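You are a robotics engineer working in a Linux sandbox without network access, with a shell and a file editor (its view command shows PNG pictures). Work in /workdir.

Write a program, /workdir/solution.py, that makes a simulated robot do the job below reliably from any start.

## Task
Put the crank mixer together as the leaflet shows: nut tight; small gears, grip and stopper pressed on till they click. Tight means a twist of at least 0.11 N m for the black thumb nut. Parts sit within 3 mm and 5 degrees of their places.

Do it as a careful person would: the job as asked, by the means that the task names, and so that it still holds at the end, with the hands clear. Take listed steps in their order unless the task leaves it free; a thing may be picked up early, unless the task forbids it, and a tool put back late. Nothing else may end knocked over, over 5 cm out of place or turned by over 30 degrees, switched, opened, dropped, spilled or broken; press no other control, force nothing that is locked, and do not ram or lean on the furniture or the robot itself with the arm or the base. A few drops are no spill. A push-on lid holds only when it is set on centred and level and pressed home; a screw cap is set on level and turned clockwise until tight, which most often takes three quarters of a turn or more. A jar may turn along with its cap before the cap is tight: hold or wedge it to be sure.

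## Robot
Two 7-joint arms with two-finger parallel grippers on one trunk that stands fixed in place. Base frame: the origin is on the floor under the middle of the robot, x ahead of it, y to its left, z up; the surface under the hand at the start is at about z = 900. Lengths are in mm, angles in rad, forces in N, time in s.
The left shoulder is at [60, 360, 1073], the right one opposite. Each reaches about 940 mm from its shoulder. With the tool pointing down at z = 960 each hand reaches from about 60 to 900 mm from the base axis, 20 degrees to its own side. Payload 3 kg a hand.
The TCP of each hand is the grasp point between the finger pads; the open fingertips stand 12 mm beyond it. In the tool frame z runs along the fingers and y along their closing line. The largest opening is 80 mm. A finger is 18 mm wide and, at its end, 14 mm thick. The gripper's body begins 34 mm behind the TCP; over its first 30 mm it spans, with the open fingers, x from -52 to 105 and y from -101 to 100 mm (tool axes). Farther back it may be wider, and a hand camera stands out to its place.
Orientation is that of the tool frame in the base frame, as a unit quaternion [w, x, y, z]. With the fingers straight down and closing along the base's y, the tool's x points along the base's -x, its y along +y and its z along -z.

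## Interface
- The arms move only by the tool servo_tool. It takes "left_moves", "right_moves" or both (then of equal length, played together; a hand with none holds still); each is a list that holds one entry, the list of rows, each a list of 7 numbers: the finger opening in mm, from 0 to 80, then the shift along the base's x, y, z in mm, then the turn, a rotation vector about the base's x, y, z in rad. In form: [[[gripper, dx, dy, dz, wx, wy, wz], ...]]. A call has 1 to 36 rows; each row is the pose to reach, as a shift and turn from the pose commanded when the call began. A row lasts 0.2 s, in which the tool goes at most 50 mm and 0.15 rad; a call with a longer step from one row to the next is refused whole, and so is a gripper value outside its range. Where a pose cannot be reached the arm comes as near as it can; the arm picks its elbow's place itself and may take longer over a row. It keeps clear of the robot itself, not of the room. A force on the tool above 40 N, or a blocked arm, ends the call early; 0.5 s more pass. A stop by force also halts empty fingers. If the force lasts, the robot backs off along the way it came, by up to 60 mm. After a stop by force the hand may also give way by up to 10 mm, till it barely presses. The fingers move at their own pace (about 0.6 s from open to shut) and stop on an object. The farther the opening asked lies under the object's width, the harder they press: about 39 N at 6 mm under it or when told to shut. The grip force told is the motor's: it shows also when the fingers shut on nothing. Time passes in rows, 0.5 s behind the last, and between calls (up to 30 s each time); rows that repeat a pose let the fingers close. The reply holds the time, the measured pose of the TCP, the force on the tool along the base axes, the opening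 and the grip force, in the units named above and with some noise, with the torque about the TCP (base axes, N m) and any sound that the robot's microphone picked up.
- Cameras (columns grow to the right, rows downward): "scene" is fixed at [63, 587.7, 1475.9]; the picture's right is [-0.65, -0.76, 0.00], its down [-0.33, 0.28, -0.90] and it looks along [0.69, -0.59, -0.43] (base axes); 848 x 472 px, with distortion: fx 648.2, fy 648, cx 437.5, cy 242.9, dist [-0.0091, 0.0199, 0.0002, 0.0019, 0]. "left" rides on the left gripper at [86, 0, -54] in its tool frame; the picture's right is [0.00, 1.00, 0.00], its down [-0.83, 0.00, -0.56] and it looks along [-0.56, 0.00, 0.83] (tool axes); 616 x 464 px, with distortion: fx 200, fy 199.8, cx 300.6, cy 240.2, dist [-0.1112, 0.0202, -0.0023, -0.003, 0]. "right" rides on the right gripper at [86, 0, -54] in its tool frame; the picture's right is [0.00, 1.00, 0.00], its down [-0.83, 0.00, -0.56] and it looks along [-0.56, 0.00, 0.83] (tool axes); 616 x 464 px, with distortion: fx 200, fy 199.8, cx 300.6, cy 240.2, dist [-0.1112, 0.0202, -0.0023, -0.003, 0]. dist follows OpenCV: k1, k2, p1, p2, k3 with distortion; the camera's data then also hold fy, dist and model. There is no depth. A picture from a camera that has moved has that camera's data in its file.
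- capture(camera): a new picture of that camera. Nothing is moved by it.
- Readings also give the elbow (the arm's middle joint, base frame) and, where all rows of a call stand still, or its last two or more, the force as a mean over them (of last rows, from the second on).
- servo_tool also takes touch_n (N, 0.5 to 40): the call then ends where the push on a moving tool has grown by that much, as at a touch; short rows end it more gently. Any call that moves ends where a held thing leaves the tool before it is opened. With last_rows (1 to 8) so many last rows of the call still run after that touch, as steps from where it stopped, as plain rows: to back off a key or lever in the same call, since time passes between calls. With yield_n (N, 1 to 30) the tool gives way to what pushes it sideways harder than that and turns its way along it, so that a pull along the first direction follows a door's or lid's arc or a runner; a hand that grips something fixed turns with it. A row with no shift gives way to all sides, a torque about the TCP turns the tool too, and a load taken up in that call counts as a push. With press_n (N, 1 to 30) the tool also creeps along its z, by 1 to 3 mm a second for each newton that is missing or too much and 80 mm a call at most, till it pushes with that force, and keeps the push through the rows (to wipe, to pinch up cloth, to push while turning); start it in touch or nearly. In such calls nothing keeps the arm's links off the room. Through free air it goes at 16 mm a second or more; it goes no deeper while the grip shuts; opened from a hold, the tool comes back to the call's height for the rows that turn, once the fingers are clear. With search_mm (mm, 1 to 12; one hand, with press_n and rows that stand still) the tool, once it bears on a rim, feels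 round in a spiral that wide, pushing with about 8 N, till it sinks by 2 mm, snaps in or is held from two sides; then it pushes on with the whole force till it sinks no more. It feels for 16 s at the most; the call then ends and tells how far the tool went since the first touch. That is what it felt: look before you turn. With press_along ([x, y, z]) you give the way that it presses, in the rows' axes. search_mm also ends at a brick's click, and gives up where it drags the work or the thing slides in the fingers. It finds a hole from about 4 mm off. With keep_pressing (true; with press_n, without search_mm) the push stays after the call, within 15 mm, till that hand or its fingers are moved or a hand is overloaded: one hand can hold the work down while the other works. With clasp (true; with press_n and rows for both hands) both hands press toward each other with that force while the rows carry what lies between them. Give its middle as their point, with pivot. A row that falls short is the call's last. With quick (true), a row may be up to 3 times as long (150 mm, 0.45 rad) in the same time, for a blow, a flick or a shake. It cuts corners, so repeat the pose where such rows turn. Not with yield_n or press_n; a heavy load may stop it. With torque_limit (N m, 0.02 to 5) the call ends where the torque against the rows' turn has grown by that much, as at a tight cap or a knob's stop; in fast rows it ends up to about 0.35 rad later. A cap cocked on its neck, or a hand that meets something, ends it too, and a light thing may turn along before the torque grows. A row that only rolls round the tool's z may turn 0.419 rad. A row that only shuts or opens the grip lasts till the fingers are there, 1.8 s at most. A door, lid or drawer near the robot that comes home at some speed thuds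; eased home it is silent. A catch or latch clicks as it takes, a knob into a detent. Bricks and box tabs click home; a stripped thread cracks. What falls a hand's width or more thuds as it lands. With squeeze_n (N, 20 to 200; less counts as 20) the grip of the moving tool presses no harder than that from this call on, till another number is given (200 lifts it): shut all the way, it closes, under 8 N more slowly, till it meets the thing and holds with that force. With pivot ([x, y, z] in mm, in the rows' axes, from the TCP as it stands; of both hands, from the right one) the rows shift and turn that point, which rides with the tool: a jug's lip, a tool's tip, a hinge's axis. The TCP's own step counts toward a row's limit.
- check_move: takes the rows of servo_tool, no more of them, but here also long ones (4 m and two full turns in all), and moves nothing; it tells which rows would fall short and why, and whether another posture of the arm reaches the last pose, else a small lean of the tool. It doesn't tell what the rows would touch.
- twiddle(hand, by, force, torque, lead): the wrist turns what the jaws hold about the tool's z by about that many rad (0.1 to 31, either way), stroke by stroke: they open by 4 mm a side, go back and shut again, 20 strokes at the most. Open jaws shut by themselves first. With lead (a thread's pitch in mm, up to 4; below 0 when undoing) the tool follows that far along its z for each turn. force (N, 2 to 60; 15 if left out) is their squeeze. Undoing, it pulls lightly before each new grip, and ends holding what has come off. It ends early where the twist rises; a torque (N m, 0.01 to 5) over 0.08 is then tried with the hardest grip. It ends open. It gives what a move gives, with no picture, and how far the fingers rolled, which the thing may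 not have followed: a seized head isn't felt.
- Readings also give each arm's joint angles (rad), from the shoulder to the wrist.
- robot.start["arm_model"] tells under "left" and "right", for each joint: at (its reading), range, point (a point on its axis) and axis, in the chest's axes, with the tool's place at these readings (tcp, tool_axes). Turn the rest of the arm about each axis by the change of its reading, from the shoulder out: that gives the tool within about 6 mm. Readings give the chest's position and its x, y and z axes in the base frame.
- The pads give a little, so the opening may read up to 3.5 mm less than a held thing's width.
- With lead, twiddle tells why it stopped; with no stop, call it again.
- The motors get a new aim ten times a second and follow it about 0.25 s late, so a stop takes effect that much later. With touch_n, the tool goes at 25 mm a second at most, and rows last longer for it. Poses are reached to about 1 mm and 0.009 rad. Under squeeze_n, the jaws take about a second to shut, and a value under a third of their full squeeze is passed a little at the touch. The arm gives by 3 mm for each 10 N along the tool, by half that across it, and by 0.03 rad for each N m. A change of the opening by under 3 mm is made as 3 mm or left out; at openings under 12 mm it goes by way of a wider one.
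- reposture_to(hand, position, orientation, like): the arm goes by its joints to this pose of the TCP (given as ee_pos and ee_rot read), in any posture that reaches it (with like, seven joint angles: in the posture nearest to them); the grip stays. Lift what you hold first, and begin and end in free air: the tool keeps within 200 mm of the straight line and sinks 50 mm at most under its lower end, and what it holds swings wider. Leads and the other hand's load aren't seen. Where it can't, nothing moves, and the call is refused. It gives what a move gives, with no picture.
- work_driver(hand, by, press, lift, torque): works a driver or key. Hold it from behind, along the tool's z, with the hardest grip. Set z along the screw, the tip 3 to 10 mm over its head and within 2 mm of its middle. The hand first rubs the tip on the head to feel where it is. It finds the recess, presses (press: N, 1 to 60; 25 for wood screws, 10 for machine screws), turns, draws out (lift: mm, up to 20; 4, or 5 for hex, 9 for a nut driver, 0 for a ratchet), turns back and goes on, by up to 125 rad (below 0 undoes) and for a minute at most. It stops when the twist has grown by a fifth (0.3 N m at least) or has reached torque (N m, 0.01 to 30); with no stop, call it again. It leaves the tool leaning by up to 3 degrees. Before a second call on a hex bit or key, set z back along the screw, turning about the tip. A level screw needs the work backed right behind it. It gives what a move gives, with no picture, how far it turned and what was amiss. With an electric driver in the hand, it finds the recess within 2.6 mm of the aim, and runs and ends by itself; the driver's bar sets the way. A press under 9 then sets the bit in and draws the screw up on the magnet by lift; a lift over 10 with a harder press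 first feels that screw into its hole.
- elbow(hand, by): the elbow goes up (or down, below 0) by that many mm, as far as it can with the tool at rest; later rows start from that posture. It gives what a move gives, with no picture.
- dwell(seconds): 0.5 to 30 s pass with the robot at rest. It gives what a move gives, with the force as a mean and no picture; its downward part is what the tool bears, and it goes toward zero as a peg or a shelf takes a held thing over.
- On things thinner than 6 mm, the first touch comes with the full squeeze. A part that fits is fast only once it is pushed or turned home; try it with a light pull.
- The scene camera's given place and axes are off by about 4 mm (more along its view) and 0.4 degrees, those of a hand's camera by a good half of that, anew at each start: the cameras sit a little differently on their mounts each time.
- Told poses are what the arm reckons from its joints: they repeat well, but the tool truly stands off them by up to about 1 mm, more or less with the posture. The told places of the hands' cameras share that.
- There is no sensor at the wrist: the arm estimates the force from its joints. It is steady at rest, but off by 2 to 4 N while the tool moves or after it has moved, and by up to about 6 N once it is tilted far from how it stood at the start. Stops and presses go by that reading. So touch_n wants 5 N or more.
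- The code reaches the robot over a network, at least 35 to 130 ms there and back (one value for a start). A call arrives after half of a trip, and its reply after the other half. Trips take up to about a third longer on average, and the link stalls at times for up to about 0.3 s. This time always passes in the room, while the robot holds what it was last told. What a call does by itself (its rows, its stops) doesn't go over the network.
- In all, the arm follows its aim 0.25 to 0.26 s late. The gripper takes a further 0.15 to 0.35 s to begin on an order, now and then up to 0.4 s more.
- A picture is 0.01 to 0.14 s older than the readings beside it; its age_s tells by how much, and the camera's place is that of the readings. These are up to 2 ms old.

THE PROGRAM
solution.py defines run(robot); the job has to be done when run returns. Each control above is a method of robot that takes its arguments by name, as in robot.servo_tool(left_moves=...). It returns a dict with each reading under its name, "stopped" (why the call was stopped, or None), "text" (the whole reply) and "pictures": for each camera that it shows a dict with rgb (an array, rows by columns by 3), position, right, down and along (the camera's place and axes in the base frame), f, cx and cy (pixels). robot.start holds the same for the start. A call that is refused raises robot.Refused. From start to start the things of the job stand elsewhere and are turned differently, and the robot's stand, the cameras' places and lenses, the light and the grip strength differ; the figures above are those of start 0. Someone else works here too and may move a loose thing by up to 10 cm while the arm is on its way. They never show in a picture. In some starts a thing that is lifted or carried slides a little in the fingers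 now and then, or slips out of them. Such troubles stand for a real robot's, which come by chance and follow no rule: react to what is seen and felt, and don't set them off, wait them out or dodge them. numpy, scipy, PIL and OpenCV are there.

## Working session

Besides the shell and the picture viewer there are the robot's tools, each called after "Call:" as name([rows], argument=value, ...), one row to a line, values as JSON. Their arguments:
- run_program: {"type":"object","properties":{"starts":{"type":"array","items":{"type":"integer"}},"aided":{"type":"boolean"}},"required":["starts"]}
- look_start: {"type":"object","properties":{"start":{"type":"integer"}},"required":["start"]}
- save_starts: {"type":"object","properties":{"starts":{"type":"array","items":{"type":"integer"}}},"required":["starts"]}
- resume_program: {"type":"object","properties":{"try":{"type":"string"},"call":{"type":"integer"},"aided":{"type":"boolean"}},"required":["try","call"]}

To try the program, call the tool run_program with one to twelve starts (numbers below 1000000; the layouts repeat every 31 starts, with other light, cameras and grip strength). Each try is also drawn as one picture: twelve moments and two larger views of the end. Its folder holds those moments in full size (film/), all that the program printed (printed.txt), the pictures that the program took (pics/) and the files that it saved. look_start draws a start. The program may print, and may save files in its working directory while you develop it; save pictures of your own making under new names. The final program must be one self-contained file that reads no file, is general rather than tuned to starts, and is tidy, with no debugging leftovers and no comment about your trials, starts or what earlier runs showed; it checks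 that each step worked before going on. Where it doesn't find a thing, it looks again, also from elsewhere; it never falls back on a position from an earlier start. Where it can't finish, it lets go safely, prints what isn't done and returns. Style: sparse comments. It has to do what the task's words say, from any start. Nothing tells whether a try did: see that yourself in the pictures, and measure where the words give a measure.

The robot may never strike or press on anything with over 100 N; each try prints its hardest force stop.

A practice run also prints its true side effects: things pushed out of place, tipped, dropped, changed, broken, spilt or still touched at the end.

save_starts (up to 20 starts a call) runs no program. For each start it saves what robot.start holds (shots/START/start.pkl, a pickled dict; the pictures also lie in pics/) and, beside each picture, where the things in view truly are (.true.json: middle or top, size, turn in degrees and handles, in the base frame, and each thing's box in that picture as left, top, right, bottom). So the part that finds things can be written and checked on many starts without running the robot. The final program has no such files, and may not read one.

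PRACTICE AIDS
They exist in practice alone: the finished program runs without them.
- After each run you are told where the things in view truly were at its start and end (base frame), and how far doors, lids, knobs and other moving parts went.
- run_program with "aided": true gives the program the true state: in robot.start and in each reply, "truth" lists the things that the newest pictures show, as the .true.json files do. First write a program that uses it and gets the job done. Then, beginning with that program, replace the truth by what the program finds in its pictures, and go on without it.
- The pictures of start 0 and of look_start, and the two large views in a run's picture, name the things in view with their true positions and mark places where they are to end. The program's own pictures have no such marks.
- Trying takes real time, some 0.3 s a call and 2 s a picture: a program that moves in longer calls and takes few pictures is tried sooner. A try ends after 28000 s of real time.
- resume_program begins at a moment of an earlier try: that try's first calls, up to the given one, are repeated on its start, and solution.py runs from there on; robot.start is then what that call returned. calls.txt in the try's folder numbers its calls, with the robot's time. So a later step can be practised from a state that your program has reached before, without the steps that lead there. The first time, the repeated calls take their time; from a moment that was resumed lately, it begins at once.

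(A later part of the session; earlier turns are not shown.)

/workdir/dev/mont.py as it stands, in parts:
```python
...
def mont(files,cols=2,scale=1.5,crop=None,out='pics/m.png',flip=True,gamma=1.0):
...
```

```bash
cd /workdir; ls; ls dev runs; cat dev/aided.py
```

```text
dev
pics
runs
shots
solution.py
start0
tab.py
dev:
aided.py
base.py
cam.py
fix27.pkl
lib.py
meas.py
mont.py

runs:
002_start1
004_start0
005_start15
006_start15
007_start27
008_start0
009_start0
010_start0
011_start0
012_start0
import numpy as np, cv2, pickle
from scipy.spatial.transform import Rotation as Rot
DOWN = np.diag([-1.0, 1.0, -1.0]); CAM = np.array([86., 0, -54]); Z0 = 964.; Q = np.pi / 2
def rz(a): return Rot.from_rotvec([0, 0, a]).as_matrix()
def ry(a): return Rot.from_rotvec([0, a, 0]).as_matrix()
def axes(yaw, tilt): return rz(yaw) @ ry(-tilt) @ DOWN
class Arm:
    n = 0
    def __init__(s, robot, name):
        s.robot, s.name = robot, name
        s.shoulder = np.array([60, 360 if name == 'left' else -360, 1073.])
        s.read(robot.start); s.aim_p, s.aim_R, s.trust = s.p, s.R, 1
        yaw = np.arctan2(-s.R[0, 1], s.R[1, 1]); s.at = np.r_[s.p, yaw, np.arcsin(s.R[2, 0] * -1)]; s.opening = float(np.clip(s.width, 0, 80))
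    def read(s, rep):
        s.rep = rep; s.p = np.array(rep[s.name + '_ee_pos'], float); s.R = Rot.from_quat(np.roll(rep[s.name + '_ee_rot'], -1)).as_matrix()
        s.width = rep[s.name + '_gripper_width']; s.force = np.array(rep[s.name + '_wrist_force'])
    def stretch(s, q):
        z = axes(q[3], q[4])[:, 2]; r = np.array(q[:3]) - 207 * z - s.shoulder; a = r @ z
        return np.hypot(np.linalg.norm(r - a * z) - 88, a)
    def send(s, rows, free=True, **kw):
        rep = s.robot.servo_tool(**{s.name + '_moves': [[[float(s.opening), *map(float, r)] for r in rows]]}, **kw); s.read(rep)
        s.aim_p = s.aim_p + rows[-1][:3]; s.aim_R = Rot.from_rotvec(rows[-1][3:]).as_matrix() @ s.aim_R
        if rep['stopped'] or not free or np.linalg.norm(s.p - s.aim_p) > 2: s.trust = 0
        k = 1 / (s.trust + 1)
        s.aim_p = s.aim_p + k * (s.p - s.aim_p); s.aim_R = Rot.from_rotvec(k * Rot.from_matrix(s.R @ s.aim_R.T).as_rotvec()).as_matrix() @ s.aim_R
        s.trust = min(s.trust + 1, 7) if free and not rep['stopped'] else 0
        s.at[:3] = s.aim_p
        return rep
    def go(s, *goals, step=35, opening=None, **kw):
        if opening is not None: s.opening = opening
        pts = []; a = s.at.copy()
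        for g in goals:
            g = np.array(g, float); d = g - a
            n = int(max(1, np.ceil(np.linalg.norm(d[:3]) / step), np.ceil(np.hypot(d[3], d[4]) / 0.13)))
            pts += [a + d * (i + 1) / n for i in range(n)]; a = g
        for i in range(0, len(pts), 22):
            part = pts[i:i + 22]
            rep = s.send([np.r_[q[:3] - s.aim_p, Rot.from_matrix(axes(q[3], q[4]) @ s.aim_R.T).as_rotvec()] for q in part], **kw)
            s.at[3:] = part[-1][3:]
            if rep['stopped']: break
        if rep['stopped'] and 'touch_n' not in kw or not rep['stopped'] and np.linalg.norm(s.p - a[:3]) > 3: s.info('OFF %s' % a.round(1))
        return rep
    def jaws(s, opening): s.opening = opening; t = s.trust; s.send([np.zeros(6)]); s.trust = min(t, s.trust)
    def press(s, n, rows=6, **kw):
        s.send([np.zeros(6)] * rows, free=False, press_n=n, press_along=[0, 0, -1], **kw); s.info(f'  press {n}')
    def info(s, tag):
        L = s.rep
        extra = [l for l in L['text'].split('\n') if not any(l.startswith(k) for k in ('clock', 'left_', 'right_', 'chest', 'left joints', 'right joints'))]
        extra = ['TOUCH' if 'as much as was asked' in l else l for l in extra]
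        print(f"{tag}: t{L['clock']} ({s.p[0]:.1f},{s.p[1]:.1f},tip {s.p[2]-12-Z0:.1f}) F{s.force} g{s.width}", *extra)
    def snap(s, tag):
        rep = s.robot.capture(camera=s.name); rep['hand'] = (s.p, s.R, s.width)
        pickle.dump(rep, open(f'p{Arm.n:03d}_{s.name}_{tag}.pkl', 'wb')); Arm.n += 1
        return rep['truth']
def pose(xy, tip, yaw=0, tilt=0): return np.array([xy[0], xy[1], Z0 + tip + 12, yaw, tilt], float)
def up(q, d): return q + np.array([0, 0, d, 0, 0])
def over(xy, z, yaw=0, tilt=0, back=0):
    c = np.array([xy[0] - back * np.cos(yaw), xy[1] - back * np.sin(yaw), Z0 + z])
    return np.r_[c - axes(yaw, tilt) @ CAM, yaw, tilt]
def find(T, name, near):
    c = [t for t in T if t['name'] == name]
    return min(c, key=lambda t: np.hypot(*(np.array(t['centre'][:2]) - near[:2]))) if c else None
def short(t): return t and (t['centre'], t['yaw'] + 90, t['tilt'], [z - Z0 for z in t['foot_top_z']])
def travel(a, q, high, **kw):
    z = Z0 + 12 + high; A = a.at.copy(); B = q.copy(); A[2] = max(A[2], z); B[2] = max(B[2], z)
    for w in (A, B):
        while a.stretch(w) > 712: w[:2] -= 3 * (w[:2] - a.shoulder[:2]) / np.linalg.norm(w[:2] - a.shoulder[:2])
    return a.go(A, B, q, **kw)
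class Lost(Exception): pass
def pick(a, name, tag, xy, tip, top, yaw, tilt, opening, off=(0, 0), high=115):
    for k in range(3):
        travel(a, pose(xy + np.array(off), top + 22, yaw, tilt), high, opening=opening)
        t = find(a.snap(tag + '_pre'), name, xy)
        if t is None: raise Lost(tag)
        d = np.array(t['centre'][:2]) - xy
        if np.hypot(*d) > 2: print('MOVED', tag, d, t['yaw'] + 90, 'try', k); xy = xy + d; continue
        q = pose(xy + np.array(off), tip, yaw, tilt)
        a.go(q, step=8, touch_n=10); a.jaws(0)
        if a.width > 2: break
        a.info('MISSED'); a.go(up(a.at, 60), opening=opening)
    ref = a.R.T @ (np.array(t['centre']) - a.p), a.R.T @ rz(np.radians(t['yaw']))
    a.go(up(a.at, 15), step=8); inhand(a, name, tag + '_lift', ref)
    return ref
def inhand(a, name, tag, ref):
    t = find(a.snap(tag), name, a.p)
    if t is None: print(tag, 'NOT SEEN', a.width); return np.zeros(3)
    d = a.R.T @ (np.array(t['centre']) - a.p) - ref[0]; M = a.R @ ref[1]
    dy = (t['yaw'] - np.degrees(np.arctan2(M[1, 0], M[0, 0])) + 180) % 360 - 180
    if np.linalg.norm(d) > 1.3 or abs(dy) > 2.5 or t['tilt'] > 1: print('SLID', tag, d.round(1), round(dy), t['tilt'], 'g', a.width, short(t))
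    if a.width < 2: raise Lost(tag)
    return a.R @ d
def put(a, name, tag, ref, xy, hover, seat, yaw, tilt, high):
    rep = travel(a, pose(xy, hover, yaw, tilt), high, step=30)
    d = inhand(a, name, tag + '_over', ref)
    if np.hypot(*d[:2]) > 1.3: xy = xy - d[:2]; a.go(pose(xy, hover, yaw, tilt))
    a.go(pose(xy, seat, yaw, tilt), step=3, touch_n=7)
    if a.p[2] - 12 - Z0 > seat + 4:
        a.info(tag + ' blocked'); a.press(8, search_mm=3)
        a.go(pose(a.p, seat, yaw, tilt), step=3, touch_n=9)
    a.info(tag + ' down')
def done(a, name, tag, opening, rise=25):
    a.jaws(opening); a.go(up(a.at, rise)); print('  ->', tag, short(find(a.snap(tag + '_done'), name, a.p)))
def calib(a, xy):
    for yaw, tilt, z in ((0, 0, 150), (0.8, -0.4, 190), (-0.8, -0.4, 190), (0, 0.25, 140)):
        a.go(over(xy, z, yaw, tilt, back=150 * np.tan(0.45 + tilt))); a.snap('cal')
def run(robot):
    L, R = Arm(robot, 'left'), Arm(robot, 'right')
    J = J0 = np.array(find(robot.start['truth'], 'mixer jar', np.zeros(2))['centre'][:2])
    for a, sg in ((L, 1), (R, -1)):
        calib(a, J0 + [-250, sg * 230]); a.go(over(J0 + [25, sg * 200], 260, back=130)); a.snap('survey')
    park = {a: np.array([480, sg * 330, 1200, -sg * 0.5, 0]) for a, sg in ((L, 1), (R, -1))}
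    R.go(park[R])
    jy = 0
    for k in range(4):
        travel(L, over(J, 185, -0.5, 0.0, back=70), 125); t = find(L.snap('jar'), 'mixer jar', J)
        L.go(over(J, 150, -0.5, 0.35, back=120)); t = find(L.snap('jar2'), 'mixer jar', J)
        if np.hypot(*(t['centre'][:2] - J)) > 2: print('jar at', short(t))
        J = np.array(t['centre'][:2]); jy = np.radians(t['yaw'] + 90)
        if max(np.hypot(*(J - a.shoulder[:2])) for a in (L, R)) < 736: break
        G = np.stack(np.meshgrid(np.arange(-150, 150, 2), np.arange(-150, 150, 2)), -1).reshape(-1, 2) + J
        G = G[np.max([np.linalg.norm(G - a.shoulder[:2], axis=1) for a in (L, R)], 0) < 728]; g = G[np.argmin(np.linalg.norm(G - J, axis=1))]
        u = np.array([-0.7071, 0.7071]) * 59
        travel(L, pose(J + u, 110, Q / 2, 0), 125, opening=30); L.snap('wall'); L.go(pose(J + u, 70, Q / 2, 0), step=6, touch_n=8); L.jaws(0); L.info('wall')
        L.go(pose(g + u, 71, Q / 2, 0), step=6); L.info('slid'); L.jaws(30); L.go(up(L.at, 50)); J = g
    on = lambda x, y: J + (rz(jy) @ [x, y, 0])[:2]
    a = L
    for i, (src, y) in enumerate((((40, 125), -27), ((125, 125), 27))):
        n = 'wire beater'; ref = pick(a, n, f'beater{i}', J0 + src, 67, 99, -0.5, 0.35, 30)
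        put(a, n, f'beater{i}', ref, on(0, y), 67 + 45, 67 + 7, -0.5 + jy, 0.35, 67 + 108); done(a, n, f'beater{i}', 24, 60)
    n = 'geared lid'; ref = pick(a, n, 'lid', J0 + (70, 275), 28, 54, -0.5, 0.0, 30)
    put(a, n, 'lid', ref, J, 28 + 115, 28 + 83, -0.5 + jy, 0.0, 28 + 116); done(a, n, 'lid', 30, 40)
    for i, (src, y) in enumerate((((-70, 250), -27), ((-70, 315), 27))):
        n = 'small red gear'; ref = pick(a, n, f'red{i}', J0 + src, 4, 13, -Q, 0, 35, high=150)
        put(a, n, f'red{i}', ref, on(0, y), 4 + 118, 110, -Q + jy, 0, 152); done(a, n, f'red{i}', 26, 12)
        a.jaws(0); a.go(pose(on(0, y), 110, -Q + jy), step=2, touch_n=6); a.press(20); done(a, n, f'red{i}p', 0, 25)
    n = 'large yellow gear'; ref = pick(a, n, 'yellow', J0 + (-70, 160), 18.5, 30, -Q, 0, 35, high=150)
    put(a, n, 'yellow', ref, J, 18.5 + 146, 18.5 + 95, -Q + jy, 0, 165); done(a, n, 'yellow', 30, 40)
    L.go(park[L]); a = R
    n = 'gear cover'; ref = pick(a, n, 'cover', J0 + (95, -160), 3, 17, Q, 0, 78, high=150)
    put(a, n, 'cover', ref, J, 3 + 146, 3 + 95, Q + jy, 0, 150); done(a, n, 'cover', 76, 45)
    n = 'white crank'; ref = pick(a, n, 'crank', J0 + (-45, -159), 1.5, 25, Q, 0, 45, off=(0, 23), high=150)
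    put(a, n, 'crank', ref, J, 1.5 + 146, 1.5 + 112, Q + jy, 0, 150); done(a, n, 'crank', 40, 35)
    n = 'black thumb nut'; ref = pick(a, n, 'nut', J0 + (-45, -270), 3, 16, Q, 0, 45, high=150)
    travel(a, pose(J, 3 + 146, Q + jy), 152, step=30); inhand(a, n, 'nut_over', ref)
    a.go(pose(J, 3 + 125, Q + jy), step=2, touch_n=6); a.info('nut down')
    for k in range(3):
        rep = robot.twiddle(hand=a.name, by=20, force=15, torque=0.16, lead=1.25); a.read(rep); a.info('twiddle'); print(rep['right_moment'], rep['right_ee_rot'])
        T = a.snap('nut_tw'); print([(t['name'], short(t)) for t in T if t['name'] in (n, 'white crank', 'mixer jar')])
        if 'twist' in rep['text']: break
    a.aim_p, a.aim_R, a.trust = a.p, a.R, 0; a.at[:3] = a.p; a.at[3] = np.arctan2(-a.R[0, 1], a.R[1, 1])
    done(a, n, 'nut', 40, 30)
    n = 'red crank grip'; ref = pick(a, n, 'grip', J0 + (95, -270), 17, 32, Q, 0, 45, high=155)
    put(a, n, 'grip', ref, on(0, -52), 17 + 148, 17 + 120, Q + jy, 0, 165)
    for f in (12, 20, 28): a.press(f)
    done(a, n, 'grip', 40, 35)
    n = 'teal stopper'; ref = pick(a, n, 'stopper', J0 + (25, -335), 10, 21, 0, 0.2, 45, high=165)
    put(a, n, 'stopper', ref, on(-45, 0), 10 + 112, 10 + 88, jy, 0.2, 165)
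    for f in (12, 20, 28): a.press(f)
    done(a, n, 'stopper', 40, 70)
    a.go(over(J, 240, 0.5, 0, back=110)); print([(t['name'], short(t)) for t in a.snap('end')])
    R.go(park[R])
```

```bash
cd /workdir; cat dev/cam.py; cat dev/meas.py; cat dev/mont.py; cat solution.py | tail -60
```

```text
import numpy as np, cv2, pickle
from scipy.spatial.transform import Rotation as Rot
from scipy.optimize import least_squares
class View:
    def __init__(s, pic, fix=np.zeros(6)):
        s.rgb = pic['rgb']; s.img = pic['rgb'].astype(np.float32)
        A = np.array([pic['right'], pic['down'], pic['along']], float).T
        u, _, vt = np.linalg.svd(A); s.R0 = u @ vt; s.p0 = np.array(pic['position'], float)
        s.f = np.array([pic['f'], pic.get('fy', pic['f'])]); s.c = np.array([pic['cx'], pic['cy']]); s.dist = np.array(pic.get('dist', np.zeros(5)), float)
        s.mount(fix)
    def mount(s, fix):
        s.p = s.p0 + s.R0 @ fix[:3]; s.R = s.R0 @ Rot.from_rotvec(fix[3:]).as_matrix(); return s
    def warp(s, x, y):
        k1, k2, p1, p2, k3 = s.dist; r2 = x * x + y * y
        k = 1 + r2 * (k1 + r2 * (k2 + r2 * k3))
        return x * k + 2 * p1 * x * y + p2 * (r2 + 2 * x * x), y * k + p1 * (r2 + 2 * y * y) + 2 * p2 * x * y
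    def px(s, P):
        q = (np.asarray(P, float) - s.p) @ s.R; z = np.maximum(q[..., 2], 1e-3)
        return np.stack(s.warp(np.clip(q[..., 0] / z, -9, 9), np.clip(q[..., 1] / z, -9, 9)), -1) * s.f + s.c
    def ray(s, uv):
        t = (np.asarray(uv, float) - s.c) / s.f; q = t.copy()
        for _ in range(25): q = q + t - np.stack(s.warp(q[..., 0], q[..., 1]), -1)
        return np.concatenate([q, np.ones_like(q[..., :1])], -1) @ s.R.T
    def hit(s, uv, z):
        d = s.ray(uv); return s.p + d * ((z - s.p[2]) / d[..., 2])[..., None]
    def sample(s, P, img=None):
        uv = s.px(P).astype(np.float32)
        return cv2.remap(s.img if img is None else img, uv[..., 0], uv[..., 1], cv2.INTER_CUBIC)
def loadv(f, fix=np.zeros(6)):
    r = pickle.load(open(f, 'rb')); v = View(list(r['pictures'].values())[0], fix); v.rep = r; return v
def calib(views, z=900., verbose=True):
    c = np.mean([v.hit([300, 200], z) for v in views], 0)
    xs = np.arange(-200, 200, 0.8); X, Y = np.meshgrid(xs + c[0], xs + c[1], indexing='ij'); G = np.stack([X, Y, np.full_like(X, z)], -1)
    par = np.r_[np.zeros(6), z]
    for it in range(2):
        G[..., 2] = par[6]; ims = []; oks = []
        for v in views:
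            v.mount(par[:6]); g = v.sample(G).mean(2); uv = v.px(G)
            ims.append(cv2.GaussianBlur(g, (0, 0), 1.0) - cv2.GaussianBlur(g, (0, 0), 5))
            oks.append((uv[..., 0] > 40) & (uv[..., 0] < 570) & (uv[..., 1] > 10) & (uv[..., 1] < 285))
        M = []; h = 16; m = 10
        for i in range(len(views)):
            for j in range(i):
                A = []; B = []
                for a in range(h + m, len(xs) - h - m, 24):
                    for b in range(h + m, len(xs) - h - m, 24):
                        if not (oks[i][a - h:a + h, b - h:b + h].all() and oks[j][a - h:a + h, b - h:b + h].all()): continue
                        r = cv2.matchTemplate(ims[j][a - h - m:a + h + m + 1, b - h - m:b + h + m + 1], ims[i][a - h:a + h + 1, b - h:b + h + 1], cv2.TM_CCOEFF_NORMED)
                        _, mx, _, (x, y) = cv2.minMaxLoc(r)
                        if mx < 0.7 or not (0 < x < 2 * m and 0 < y < 2 * m): continue
                        dx = 0.5 * (r[y, x - 1] - r[y, x + 1]) / (r[y, x - 1] - 2 * mx + r[y, x + 1]); dy = 0.5 * (r[y - 1, x] - r[y + 1, x]) / (r[y - 1, x] - 2 * mx + r[y + 1, x])
                        A.append(G[a, b]); B.append(G[a, b] + 0.8 * np.array([y + dy - m, x + dx - m, 0]))
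                if A: M.append((i, j, views[i].px(np.array(A)), views[j].px(np.array(B))))
        def res(p):
            for v in views: v.mount(p[:6])
            return np.concatenate([(views[i].hit(a, p[6]) - views[j].hit(b, p[6]))[:, :2].ravel() for i, j, a, b in M])
        o = least_squares(res, par, loss='cauchy', f_scale=0.3, x_scale=[1, 1, 1, .01, .01, .01, 1]); par = o.x
    if verbose: print('n', len(o.fun), 'med', np.median(np.abs(o.fun)).round(3), par[:3].round(2), np.degrees(par[3:6]).round(3), par[6].round(2))
    return par[:6]
import sys;sys.path.insert(0,'dev')
from cam import *
def grid(v,o,eu,ev,ur,vr,s=10,title='',step=5,gamma=1):
    us=np.arange(ur[0],ur[1],1/s); vs=np.arange(vr[1],vr[0],-1/s)
    U,W=np.meshgrid(us,vs); P=np.array(o,float)+U[...,None]*np.array(eu,float)+W[...,None]*np.array(ev,float)
    im=(255*(np.clip(v.sample(P),0,255)/255)**gamma).astype(np.uint8)[...,::-1].copy(); ov=im.copy()
    for u in range(int(np.ceil(ur[0]/step))*step,int(ur[1]),step):
        x=int(round((u-ur[0])*s)); cv2.line(ov,(x,0),(x,im.shape[0]),(255,0,0),1); cv2.putText(im,str(u),(x+1,im.shape[0]-4),0,0.4,(255,0,0),1)
    for w in range(int(np.ceil(vr[0]/step))*step,int(vr[1]),step):
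        y=int(round((vr[1]-w)*s)); cv2.line(ov,(0,y),(im.shape[1],y),(255,0,0),1); cv2.putText(im,str(w),(1,y-2),0,0.4,(255,0,0),1)
    im=cv2.addWeighted(im,.65,ov,.35,0); cv2.putText(im,title,(30,15),0,0.5,(0,0,255),1)
    return im
def prof(v,c,ur,vr,s=10,title='',**k):
    d=np.array([c[0]-v.p[0],c[1]-v.p[1],0]); d/=np.linalg.norm(d)
    return grid(v,[c[0],c[1],964],np.cross(d,[0,0,1]),[0,0,1],ur,vr,s,title,**k)
def top(v,c,z,ur,vr,s=10,title='',**k):
    return grid(v,[c[0],c[1],964+z],[0,-1,0],[1,0,0],ur,vr,s,title,**k)
def pack(rows,out):
    R=[]
    for r in rows:
        H=max(i.shape[0] for i in r); R.append(np.hstack([cv2.copyMakeBorder(i,0,H-i.shape[0],0,4,0) for i in r]))
    W=max(i.shape[1] for i in R); cv2.imwrite(out,np.vstack([cv2.copyMakeBorder(i,0,4,0,W-i.shape[1],0) for i in R]))
import pickle,numpy as np,cv2,sys
def load(f):
    if f.endswith('.pkl'):
        p=pickle.load(open(f,'rb'))
        if 'pictures' in p: p=list(p['pictures'].values())[0]
        return p['rgb']
    return cv2.imread(f)[...,::-1]
def mont(files,cols=2,scale=1.5,crop=None,out='pics/m.png',flip=True,gamma=1.0):
    ims=[]
    for f in files:
        im=load(f)
        if crop: im=im[crop[1]:crop[3],crop[0]:crop[2]]
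        if flip: im=im[::-1,::-1]
        im=cv2.resize(np.ascontiguousarray(im[...,::-1]),None,fx=scale,fy=scale,interpolation=cv2.INTER_CUBIC)
        if gamma!=1: im=(255*(im/255.)**gamma).astype(np.uint8)
        cv2.putText(im,f.split('/')[-1],(5,18),0,0.55,(0,255,255),1)
        ims.append(im)
    while len(ims)%cols: ims.append(np.zeros_like(ims[0]))
    cv2.imwrite(out,np.vstack([np.hstack(ims[i:i+cols]) for i in range(0,len(ims),cols)]))
class Lost(Exception): pass
def pick(a, name, tag, xy, tip, top, yaw, tilt, opening, off=(0, 0), high=115):
    for k in range(3):
        travel(a, pose(xy + np.array(off), top + 22, yaw, tilt), high, opening=opening)
        t = find(a.snap(tag + '_pre'), name, xy)
        if t is None: raise Lost(tag)
        d = np.array(t['centre'][:2]) - xy
        if np.hypot(*d) > 2: print('MOVED', tag, d, t['yaw'] + 90, 'try', k); xy = xy + d; continue
        q = pose(xy + np.array(off), tip, yaw, tilt)
        a.go(q, step=8, touch_n=10); a.jaws(0)
        if a.width > 2: break
        a.info('MISSED'); a.go(up(a.at, 60), opening=opening)
    ref = a.R.T @ (np.array(t['centre']) - a.p), a.R.T @ rz(np.radians(t['yaw']))
    a.go(up(a.at, 15), step=8); inhand(a, name, tag + '_lift', ref)
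    return ref
def inhand(a, name, tag, ref):
    t = find(a.snap(tag), name, a.p)
    if t is None: print(tag, 'NOT SEEN', a.width); return np.zeros(3)
    d = a.R.T @ (np.array(t['centre']) - a.p) - ref[0]; M = a.R @ ref[1]
    dy = (t['yaw'] - np.degrees(np.arctan2(M[1, 0], M[0, 0])) + 180) % 360 - 180
    if np.linalg.norm(d) > 1.3 or abs(dy) > 2.5 or t['tilt'] > 1: print('SLID', tag, d.round(1), round(dy), t['tilt'], 'g', a.width, short(t))
    if a.width < 2: raise Lost(tag)
    return a.R @ d
def put(a, name, tag, ref, xy, hover, seat, yaw, tilt, high):
    rep = travel(a, pose(xy, hover, yaw, tilt), high, step=30)
    d = inhand(a, name, tag + '_over', ref)
    if np.hypot(*d[:2]) > 1.3: xy = xy - d[:2]; a.go(pose(xy, hover, yaw, tilt))
    a.go(pose(xy, seat, yaw, tilt), step=3, touch_n=7)
    if a.p[2] - 12 - Z0 > seat + 4:
        a.info(tag + ' blocked'); a.press(8, search_mm=3)
        a.go(pose(a.p, seat, yaw, tilt), step=3, touch_n=9)
    a.info(tag + ' down')
def done(a, name, tag, opening, rise=25):
    a.jaws(opening); a.go(up(a.at, rise)); print('  ->', tag, short(find(a.snap(tag + '_done'), name, a.p)))
def calib(a, xy):
    for yaw, tilt, z in ((0, 0, 150), (0.8, -0.4, 190), (-0.8, -0.4, 190), (0, 0.25, 140)):
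        a.go(over(xy, z, yaw, tilt, back=150 * np.tan(0.45 + tilt))); a.snap('cal')
def roll(a, by, rate, free=True, **kw):
    n = int(np.ceil(abs(by) / rate)); y0 = np.arctan2(-a.R[0, 1], a.R[1, 1])
    rep = a.send([np.array([0, 0, 0, 0, 0, by * (i + 1) / n]) for i in range(n)], free=free, **kw)
    y1 = np.arctan2(-a.R[0, 1], a.R[1, 1])
    a.at[3] += by if not rep['stopped'] else -((y0 - y1 + 0.05) % (2 * np.pi) - 0.05)
    return rep
def st(a, tag):
    T = a.snap(tag); print('   ', [(t['name'][-5:], short(t)) for t in T if t['name'] in ('black thumb nut', 'white crank', 'mixer jar')])
def run(robot):
    robot.start.update(robot.servo_tool(right_moves=[[[0, 0, 0, 0, 0, 0, 0]]]))
    a = Arm(robot, 'right'); a.opening = 0; J = np.array([693., 0])
    roll(a, 4.0 - a.at[3], 0.4); a.go(pose(J, 143, 4.0)); a.info('hover')
    a.go(pose(J, 136, 4.0), step=1.5, touch_n=6); a.info('down'); st(a, 'down')
    for k in range(10):
        rep = roll(a, -1.3 - a.at[3], 0.4 if k < 5 else 0.2, free=False, press_n=5, torque_limit=0.1)
        a.info(f'stroke {k} yaw {a.at[3]:.2f} M{rep["right_moment"]}'); st(a, 'stroke')
        if rep['stopped']: break
        z = a.p[2]; a.jaws(34); roll(a, 4.0 - a.at[3], 0.41); a.go(pose(J, z - 12 - Z0, 4.0)); a.jaws(0); a.info(f'  regrip M{a.rep["right_moment"]}')
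    a.press(15); print(a.rep['right_moment'])
    for k in range(12):
        rep = roll(a, -0.04, 0.02, free=False, press_n=15)
        a.info(f'more yaw {np.arctan2(-a.R[0, 1], a.R[1, 1]):.3f} M{rep["right_moment"]}')
        if k % 3 == 2: st(a, 'more')
```

```bash
cd /workdir; ls runs/011_start0 | head -100; cat runs/011_start0/printed.txt | cut -c1-200; ls runs/012_start0; cat runs/012_start0/printed.txt | cut -c1-220
```

```text
calls.txt
film
film.png
p000_left_cal.pkl
p001_left_cal.pkl
p002_left_cal.pkl
p003_left_cal.pkl
p004_left_survey.pkl
p005_right_cal.pkl
p006_right_cal.pkl
p007_right_cal.pkl
p008_right_cal.pkl
p009_right_survey.pkl
p010_left_jar.pkl
p011_left_jar2.pkl
p012_left_wall.pkl
p013_left_jar.pkl
p014_left_jar2.pkl
p015_left_beater0_pre.pkl
p016_left_beater0_lift.pkl
p017_left_beater0_over.pkl
p018_left_beater0_done.pkl
p019_left_beater1_pre.pkl
p020_left_beater1_lift.pkl
p021_left_beater1_over.pkl
p022_left_beater1_done.pkl
p023_left_lid_pre.pkl
p024_left_lid_lift.pkl
p025_left_lid_over.pkl
p026_left_lid_done.pkl
p027_left_red0_pre.pkl
p028_left_red0_lift.pkl
p029_left_red0_over.pkl
p030_left_red0_done.pkl
p031_left_red0p_done.pkl
p032_left_red1_pre.pkl
p033_left_red1_lift.pkl
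p034_left_red1_over.pkl
p035_left_red1_done.pkl
p036_left_red1p_done.pkl
p037_left_yellow_pre.pkl
p038_left_yellow_lift.pkl
p039_left_yellow_over.pkl
p040_left_yellow_done.pkl
p041_right_cover_pre.pkl
p042_right_cover_lift.pkl
p043_right_cover_over.pkl
p044_right_cover_done.pkl
p045_right_crank_pre.pkl
p046_right_crank_lift.pkl
p047_right_crank_over.pkl
p048_right_crank_done.pkl
p049_right_nut_pre.pkl
p050_right_nut_lift.pkl
p051_right_nut_over.pkl
p052_right_nut_tw.pkl
p053_right_nut_tw.pkl
p054_right_nut_tw.pkl
p055_right_nut_done.pkl
p056_right_grip_pre.pkl
p057_right_grip_lift.pkl
p058_right_grip_over.pkl
p059_right_grip_done.pkl
p060_right_stopper_pre.pkl
p061_right_stopper_lift.pkl
p062_right_stopper_over.pkl
p063_right_stopper_done.pkl
p064_right_end.pkl
pics
printed.txt
solution.py
wall: t35.7 (667.8,31.7,tip 70.1) F[-0.4  0.1  0.5] g3.2
slid: t37.0 (651.0,41.5,tip 70.4) F[ 0.7 -1.9  0.6] g3.2
beater0 down: t56.5 (693.3,-27.2,tip 76.2) F[-1.5  0.7  2.1] g10.8
  -> beater0 ([693.0, -27.0, 1022.0], 1.0, 0, [9.0, 108.0])
beater1 down: t72.5 (692.9,26.8,tip 75.5) F[-0.9 -0.4  2.4] g10.8
  -> beater1 ([693.0, 27.0, 1022.0], 1.0, 0, [9.0, 108.0])
lid down: t88.8 (693.0,-0.3,tip 112.8) F[-0.6  0.9  1.3] g7.2
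  -> lid ([693.0, 0.0, 1076.0], 0.0, 0, [85.0, 139.0])
red0 down: t103.9 (693.2,-27.0,tip 110.0) F[-0.4  0.4 -0.1] g15.6
  -> red0 ([693.0, -27.0, 1069.0], 0.0, 0, [99.0, 112.0])
  press 20: t110.5 (692.9,-27.4,tip 111.3) F[-0.5  0.7 20.3] g0.0 heard: snap
OFF [ 692.9  -27.4 1112.3   -1.6    0. ]: t112.0 (692.9,-27.3,tip 123.2) F[-0.6 -0.8 -0.5] g0.0
  -> red0p ([693.0, -27.0, 1068.0], 0.0, 0, [98.0, 111.0])
red1 down: t125.3 (693.4,26.8,tip 109.7) F[0.3 0.1 0.6] g15.8
  -> red1 ([693.0, 27.0, 1069.0], -1.0, 0, [99.0, 112.0])
  press 20: t131.8 (693.2,26.6,tip 111.1) F[ 0.1  0.1 19.6] g0.0 heard: snap
OFF [ 693.2   26.6 1112.1   -1.6    0. ]: t133.3 (693.0,27.2,tip 123.3) F[-0.5 -0.9 -0.7] g0.0
  -> red1p ([693.0, 27.0, 1068.0], -1.0, 0, [98.0, 111.0])
yellow down: t147.0 (693.3,-0.2,tip 115.8) F[0.2 0.2 3.1] g13.1
  -> yellow ([692.0, 0.0, 1076.0], 0.0, 0, [97.0, 127.0])
cover down: t168.5 (693.1,0.3,tip 100.4) F[-0.9 -0.6  4.6] g57.4
  -> cover ([693.0, 0.0, 1070.0], 0.0, 0, [97.0, 114.0])
OFF [ 693.     0.  1089.5    1.6    0. ]: t183.8 (693.4,0.1,tip 116.5) F[-1.9 -0.2  5.5] g23.0
crank down: t183.8 (693.4,0.1,tip 116.5) F[-1.9 -0.2  5.5] g23.0
OFF [ 693.4    0.  1127.6    1.6    0. ]: t186.2 (693.1,0.2,tip 147.4) F[-0.5 -0.8  1.3] g40.0
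  -> crank ([693.0, -23.0, 1091.0], 0.0, 1, [114.0, 140.0])
nut down: t200.6 (692.6,0.1,tip 138.6) F[-1.3 -0.6  1.6] g21.0 TOUCH
twiddle: t263.1 (692.9,-0.3,tip 135.7) F[-0.4 -0.1  0. ] g34.4 fingers rolled: 18.5 strokes: 7
[0.11, 0.06, 0.01] [0.006, 0.579, 0.815, 0.002]
[('mixer jar', ([693.0, 0.0, 1010.0], 0.0, 0, [0.0, 92.0])), ('white crank', ([691.0, -24.0, 1091.0], -5.0, 1, [114.0, 140.0])), ('black thumb nut', ([693.0, 0.0, 1103.0], 20.0, 0, [131.0, 147.0]))]
twiddle: t324.7 (692.5,0.6,tip 133.8) F[-0.1  0.2  0.4] g34.4 fingers rolled: 15.708 strokes: 6
[-0.04, -0.11, 0.08] [0.005, 0.581, 0.814, -0.004]
[('mixer jar', ([693.0, 0.0, 1010.0], 0.0, 0, [0.0, 92.0])), ('white crank', ([690.0, -24.0, 1091.0], -6.0, 1, [114.0, 140.0])), ('black thumb nut', ([693.0, 0.0, 1100.0], 201.0, 0, [128.0, 144.0]))]
twiddle: t359.0 (692.1,0.5,tip 133.0) F[-0.7  0.5  0.4] g34.0 fingers rolled: 3.77 strokes: 4 stopped: the twist at the wrist rose to the torque asked for
[-0.07, -0.07, 0.21] [0.002, 0.869, -0.495, 0.002]
[('mixer jar', ([692.0, 0.0, 1010.0], -8.0, 0, [0.0, 92.0])), ('white crank', ([687.0, -24.0, 1091.0], -12.0, 1, [114.0, 140.0])), ('black thumb nut', ([692.0, 0.0, 1100.0], -12.0, 0, [128.0, 144.0]))
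  -> nut ([692.0, 0.0, 1100.0], -12.0, 0, [128.0, 144.0])
OFF [ 693.   -52.  1113.     1.6    0. ]: t374.9 (692.9,-51.2,tip 140.2) F[-1.8 -0.2  6. ] g20.7
grip down: t374.9 (692.9,-51.2,tip 140.2) F[-1.8 -0.2  6. ] g20.7
  press 12: t376.6 (692.9,-51.3,tip 140.0) F[-2.1 -0.9 12.3] g20.7
  press 20: t378.4 (693.1,-51.3,tip 139.8) F[-2.8 -1.8 20.1] g20.7
  press 28: t380.1 (693.4,-51.9,tip 139.2) F[-1.  -2.6 27.4] g20.7
OFF [ 693.3  -51.9 1150.7    1.6    0. ]: t382.9 (692.8,-51.2,tip 156.5) F[-1.1 -1.   0.6] g39.7
  -> grip ([700.0, -180.0, 979.0], 27.0, 65, [-4.0, 34.0])
stopper blocked: t398.1 (648.3,0.1,tip 112.5) F[-0.8  0.8  3.7] g19.7 TOUCH
  press 8: t415.2 (644.9,-0.7,tip 106.8) F[-3.   2.1  7.7] g19.7 the right tool went since the first touch: [-3.4, -0.9, -5.0]
stopper down: t416.5 (645.6,-1.6,tip 106.6) F[-2.9  0.8  2. ] g19.7 TOUCH
  press 12: t418.4 (645.6,-2.3,tip 106.6) F[-5.4 -0.1 12.5] g19.7
  press 20: t420.1 (645.5,-2.3,tip 106.6) F[-4.9 -1.2 19.9] g19.7
  press 28: t421.9 (645.6,-2.2,tip 106.6) F[-5.1 -3.6 28.7] g19.7
OFF [ 6.4660e+02 -2.1000e+00  1.1525e+03  0.0000e+00  2.0000e-01]: t424.4 (645.7,-2.6,tip 159.5) F[-2.5 -0.7  0.9] g39.7
  -> stopper ([647.0, -2.0, 1071.0], 0.0, 0, [97.0, 118.0])
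Traceback (most recent call last):
  File "solution.py", line 160, in run
    a.go(over(J, 240, 0.5, 0, back=110)); print([(t['name'], short(t)) for t in a.snap('end')])
                                                             ~~~~~^^^
  File "solution.py", line 63, in short
    def short(t): return t and (t['centre'], t['yaw'] + 90, t['tilt'], [z - Z0 for z in t['foot_top_z']])
                                             ~^^^^^^^
KeyError: 'yaw'
calls.txt
film
film.png
p000_right_down.pkl
p001_right_stroke.pkl
p002_right_stroke.pkl
p003_right_stroke.pkl
p004_right_more.pkl
p005_right_more.pkl
p006_right_more.pkl
p007_right_more.pkl
pics
printed.txt
solution.py
hover: t202.1 (693.0,0.3,tip 142.6) F[-0.9 -0.1 -0.1] g21.0
down: t203.7 (693.4,-0.2,tip 138.6) F[-1.9 -0.4  3.9] g21.0
    [('r jar', ([693.0, 0.0, 1010.0], 0.0, 0, [0.0, 92.0])), ('crank', ([693.0, -25.0, 1091.0], 1.0, 1, [114.0, 140.0])), ('b nut', ([693.0, 0.0, 1107.0], 139.0, 0, [135.0, 151.0]))]
stroke 0 yaw -1.30 M[0.03, -0.05, 0.08]: t208.1 (693.0,-0.6,tip 137.5) F[-0.1  0.3  4.3] g21.0
    [('r jar', ([693.0, 0.0, 1010.0], 0.0, 0, [0.0, 92.0])), ('crank', ([693.0, -26.0, 1091.0], 0.0, 1, [114.0, 140.0])), ('b nut', ([693.0, -1.0, 1106.0], 195.0, 0, [134.0, 150.0]))]
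  regrip M[0.22, -0.26, 0.12]: t214.5 (693.1,0.7,tip 137.8) F[-1.  -1.2 -0.4] g21.0
stroke 1 yaw -1.30 M[0.06, -0.05, 0.19]: t218.7 (693.4,0.6,tip 136.9) F[-0.3 -0.3  5.1] g21.0
    [('r jar', ([693.0, 0.0, 1010.0], 0.0, 0, [0.0, 92.0])), ('crank', ([693.0, -25.0, 1091.0], -1.0, 1, [114.0, 140.0])), ('b nut', ([694.0, -1.0, 1105.0], 251.0, 0, [133.0, 149.0]))]
  regrip M[0.07, -0.01, 0.05]: t225.6 (693.4,0.1,tip 137.3) F[-0.7 -0.6  0.5] g20.9
stroke 2 yaw 2.74 M[0.06, -0.11, 0.06]: t227.4 (693.4,-0.1,tip 137.0) F[-0.7 -0.7  0.6] g20.9 stopped in row 4 (right hand): the torque grew by the amount asked; the commanded pose is now the measured one
    [('r jar', ([693.0, 0.0, 1010.0], 0.0, 0, [0.0, 92.0])), ('crank', ([693.0, -25.0, 1091.0], 0.0, 1, [114.0, 140.0])), ('b nut', ([693.0, 0.0, 1105.0], 179.0, 0, [133.0, 149.0]))]
  press 15: t229.2 (693.3,-0.1,tip 137.0) F[ 0.7 -0.8 14.7] g20.9
[-0.05, 0.0, 0.05]
more yaw 2.696 M[-0.08, 0.08, -0.03]: t230.2 (693.3,-0.1,tip 136.9) F[ 0.6 -0.7 15.2] g20.9
more yaw 2.655 M[0.13, -0.03, 0.08]: t231.2 (693.3,-0.1,tip 136.9) F[-0.2 -1.8 15.5] g20.9
more yaw 2.615 M[-0.07, -0.01, 0.12]: t232.4 (693.3,-0.1,tip 136.9) F[-0.7  0.  15.4] g20.9
    [('r jar', ([693.0, 0.0, 1010.0], 0.0, 0, [0.0, 92.0])), ('crank', ([693.0, -25.0, 1091.0], 0.0, 1, [114.0, 140.0])), ('b nut', ([693.0, 0.0, 1105.0], 172.0, 0, [133.0, 149.0]))]
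more yaw 2.576 M[0.13, 0.02, 0.05]: t233.4 (693.3,-0.1,tip 136.9) F[-0.8  0.4 15.6] g20.9
more yaw 2.537 M[0.11, -0.11, 0.14]: t234.3 (693.4,-0.1,tip 136.8) F[-0.4 -0.2 13.2] g20.9
more yaw 2.492 M[-0.06, -0.12, 0.2]: t235.3 (693.3,-0.2,tip 136.8) F[-0.3 -0.2 15.2] g20.9
    [('r jar', ([693.0, 0.0, 1010.0], 0.0, 0, [0.0, 92.0])), ('crank', ([693.0, -25.0, 1091.0], 0.0, 1, [114.0, 140.0])), ('b nut', ([693.0, 0.0, 1105.0], 165.0, 0, [133.0, 149.0]))]
more yaw 2.456 M[0.08, 0.1, 0.11]: t236.3 (693.3,-0.2,tip 136.8) F[-1.  -0.5 16.2] g20.9
more yaw 2.411 M[0.13, 0.05, 0.02]: t237.2 (693.3,-0.1,tip 136.8) F[-0.5 -0.6 15.8] g20.9
more yaw 2.379 M[0.02, 0.0, 0.01]: t238.2 (693.3,-0.2,tip 136.8) F[-0.6 -0.2 13.7] g20.9
    [('r jar', ([693.0, 0.0, 1010.0], 0.0, 0, [0.0, 92.0])), ('crank', ([693.0, -25.0, 1091.0], 0.0, 1, [114.0, 140.0])), ('b nut', ([693.0, 0.0, 1105.0], 158.0, 0, [133.0, 149.0]))]
more yaw 2.333 M[0.02, -0.06, 0.0]: t239.2 (693.3,-0.2,tip 136.8) F[-2.8 -0.8 14.9] g20.9
more yaw 2.298 M[0.12, 0.07, 0.07]: t240.2 (693.3,-0.1,tip 136.8) F[-1.1 -0.1 14.7] g20.9
more yaw 2.257 M[-0.03, 0.12, 0.01]: t241.1 (693.1,-0.3,tip 136.6) F[-1.   0.9 14.8] g20.9
    [('r jar', ([693.0, 0.0, 1010.0], 0.0, 0, [0.0, 92.0])), ('crank', ([693.0, -25.0, 1091.0], 0.0, 1, [114.0, 140.0])), ('b nut', ([693.0, 0.0, 1105.0], 151.0, 0, [133.0, 149.0]))]
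```

View /workdir/start0/pics/000_scene.png

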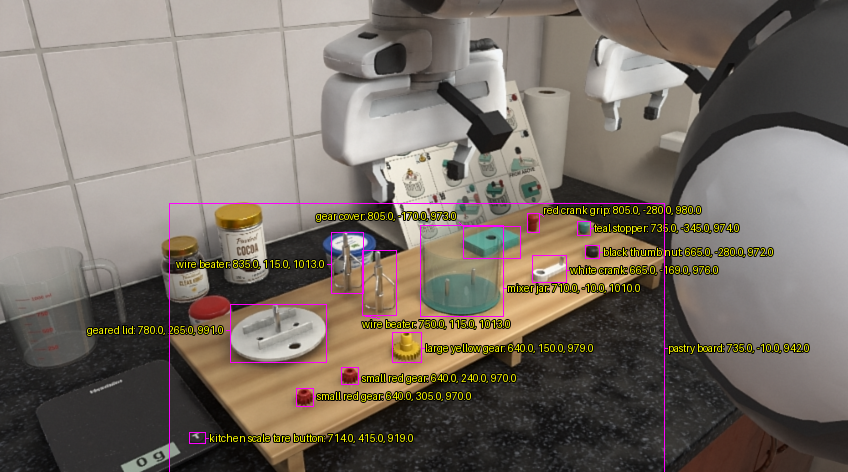

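```bash
cd /workdir; python -c "
import sys;sys.path.insert(0,'dev')
from mont import *
import glob
F=sorted(glob.glob('runs/011_start0/p*.pkl'))
mont([F[i] for i in (0,1,2,3,4,9,10,11,12)],3,1.0,out='pics/m.png')
mont([F[i] for i in (15,16,17,18,21,22,23,24,25,26,27,28)],3,1.0,out='pics/m2.png')
"
```

```text
(no output)
```

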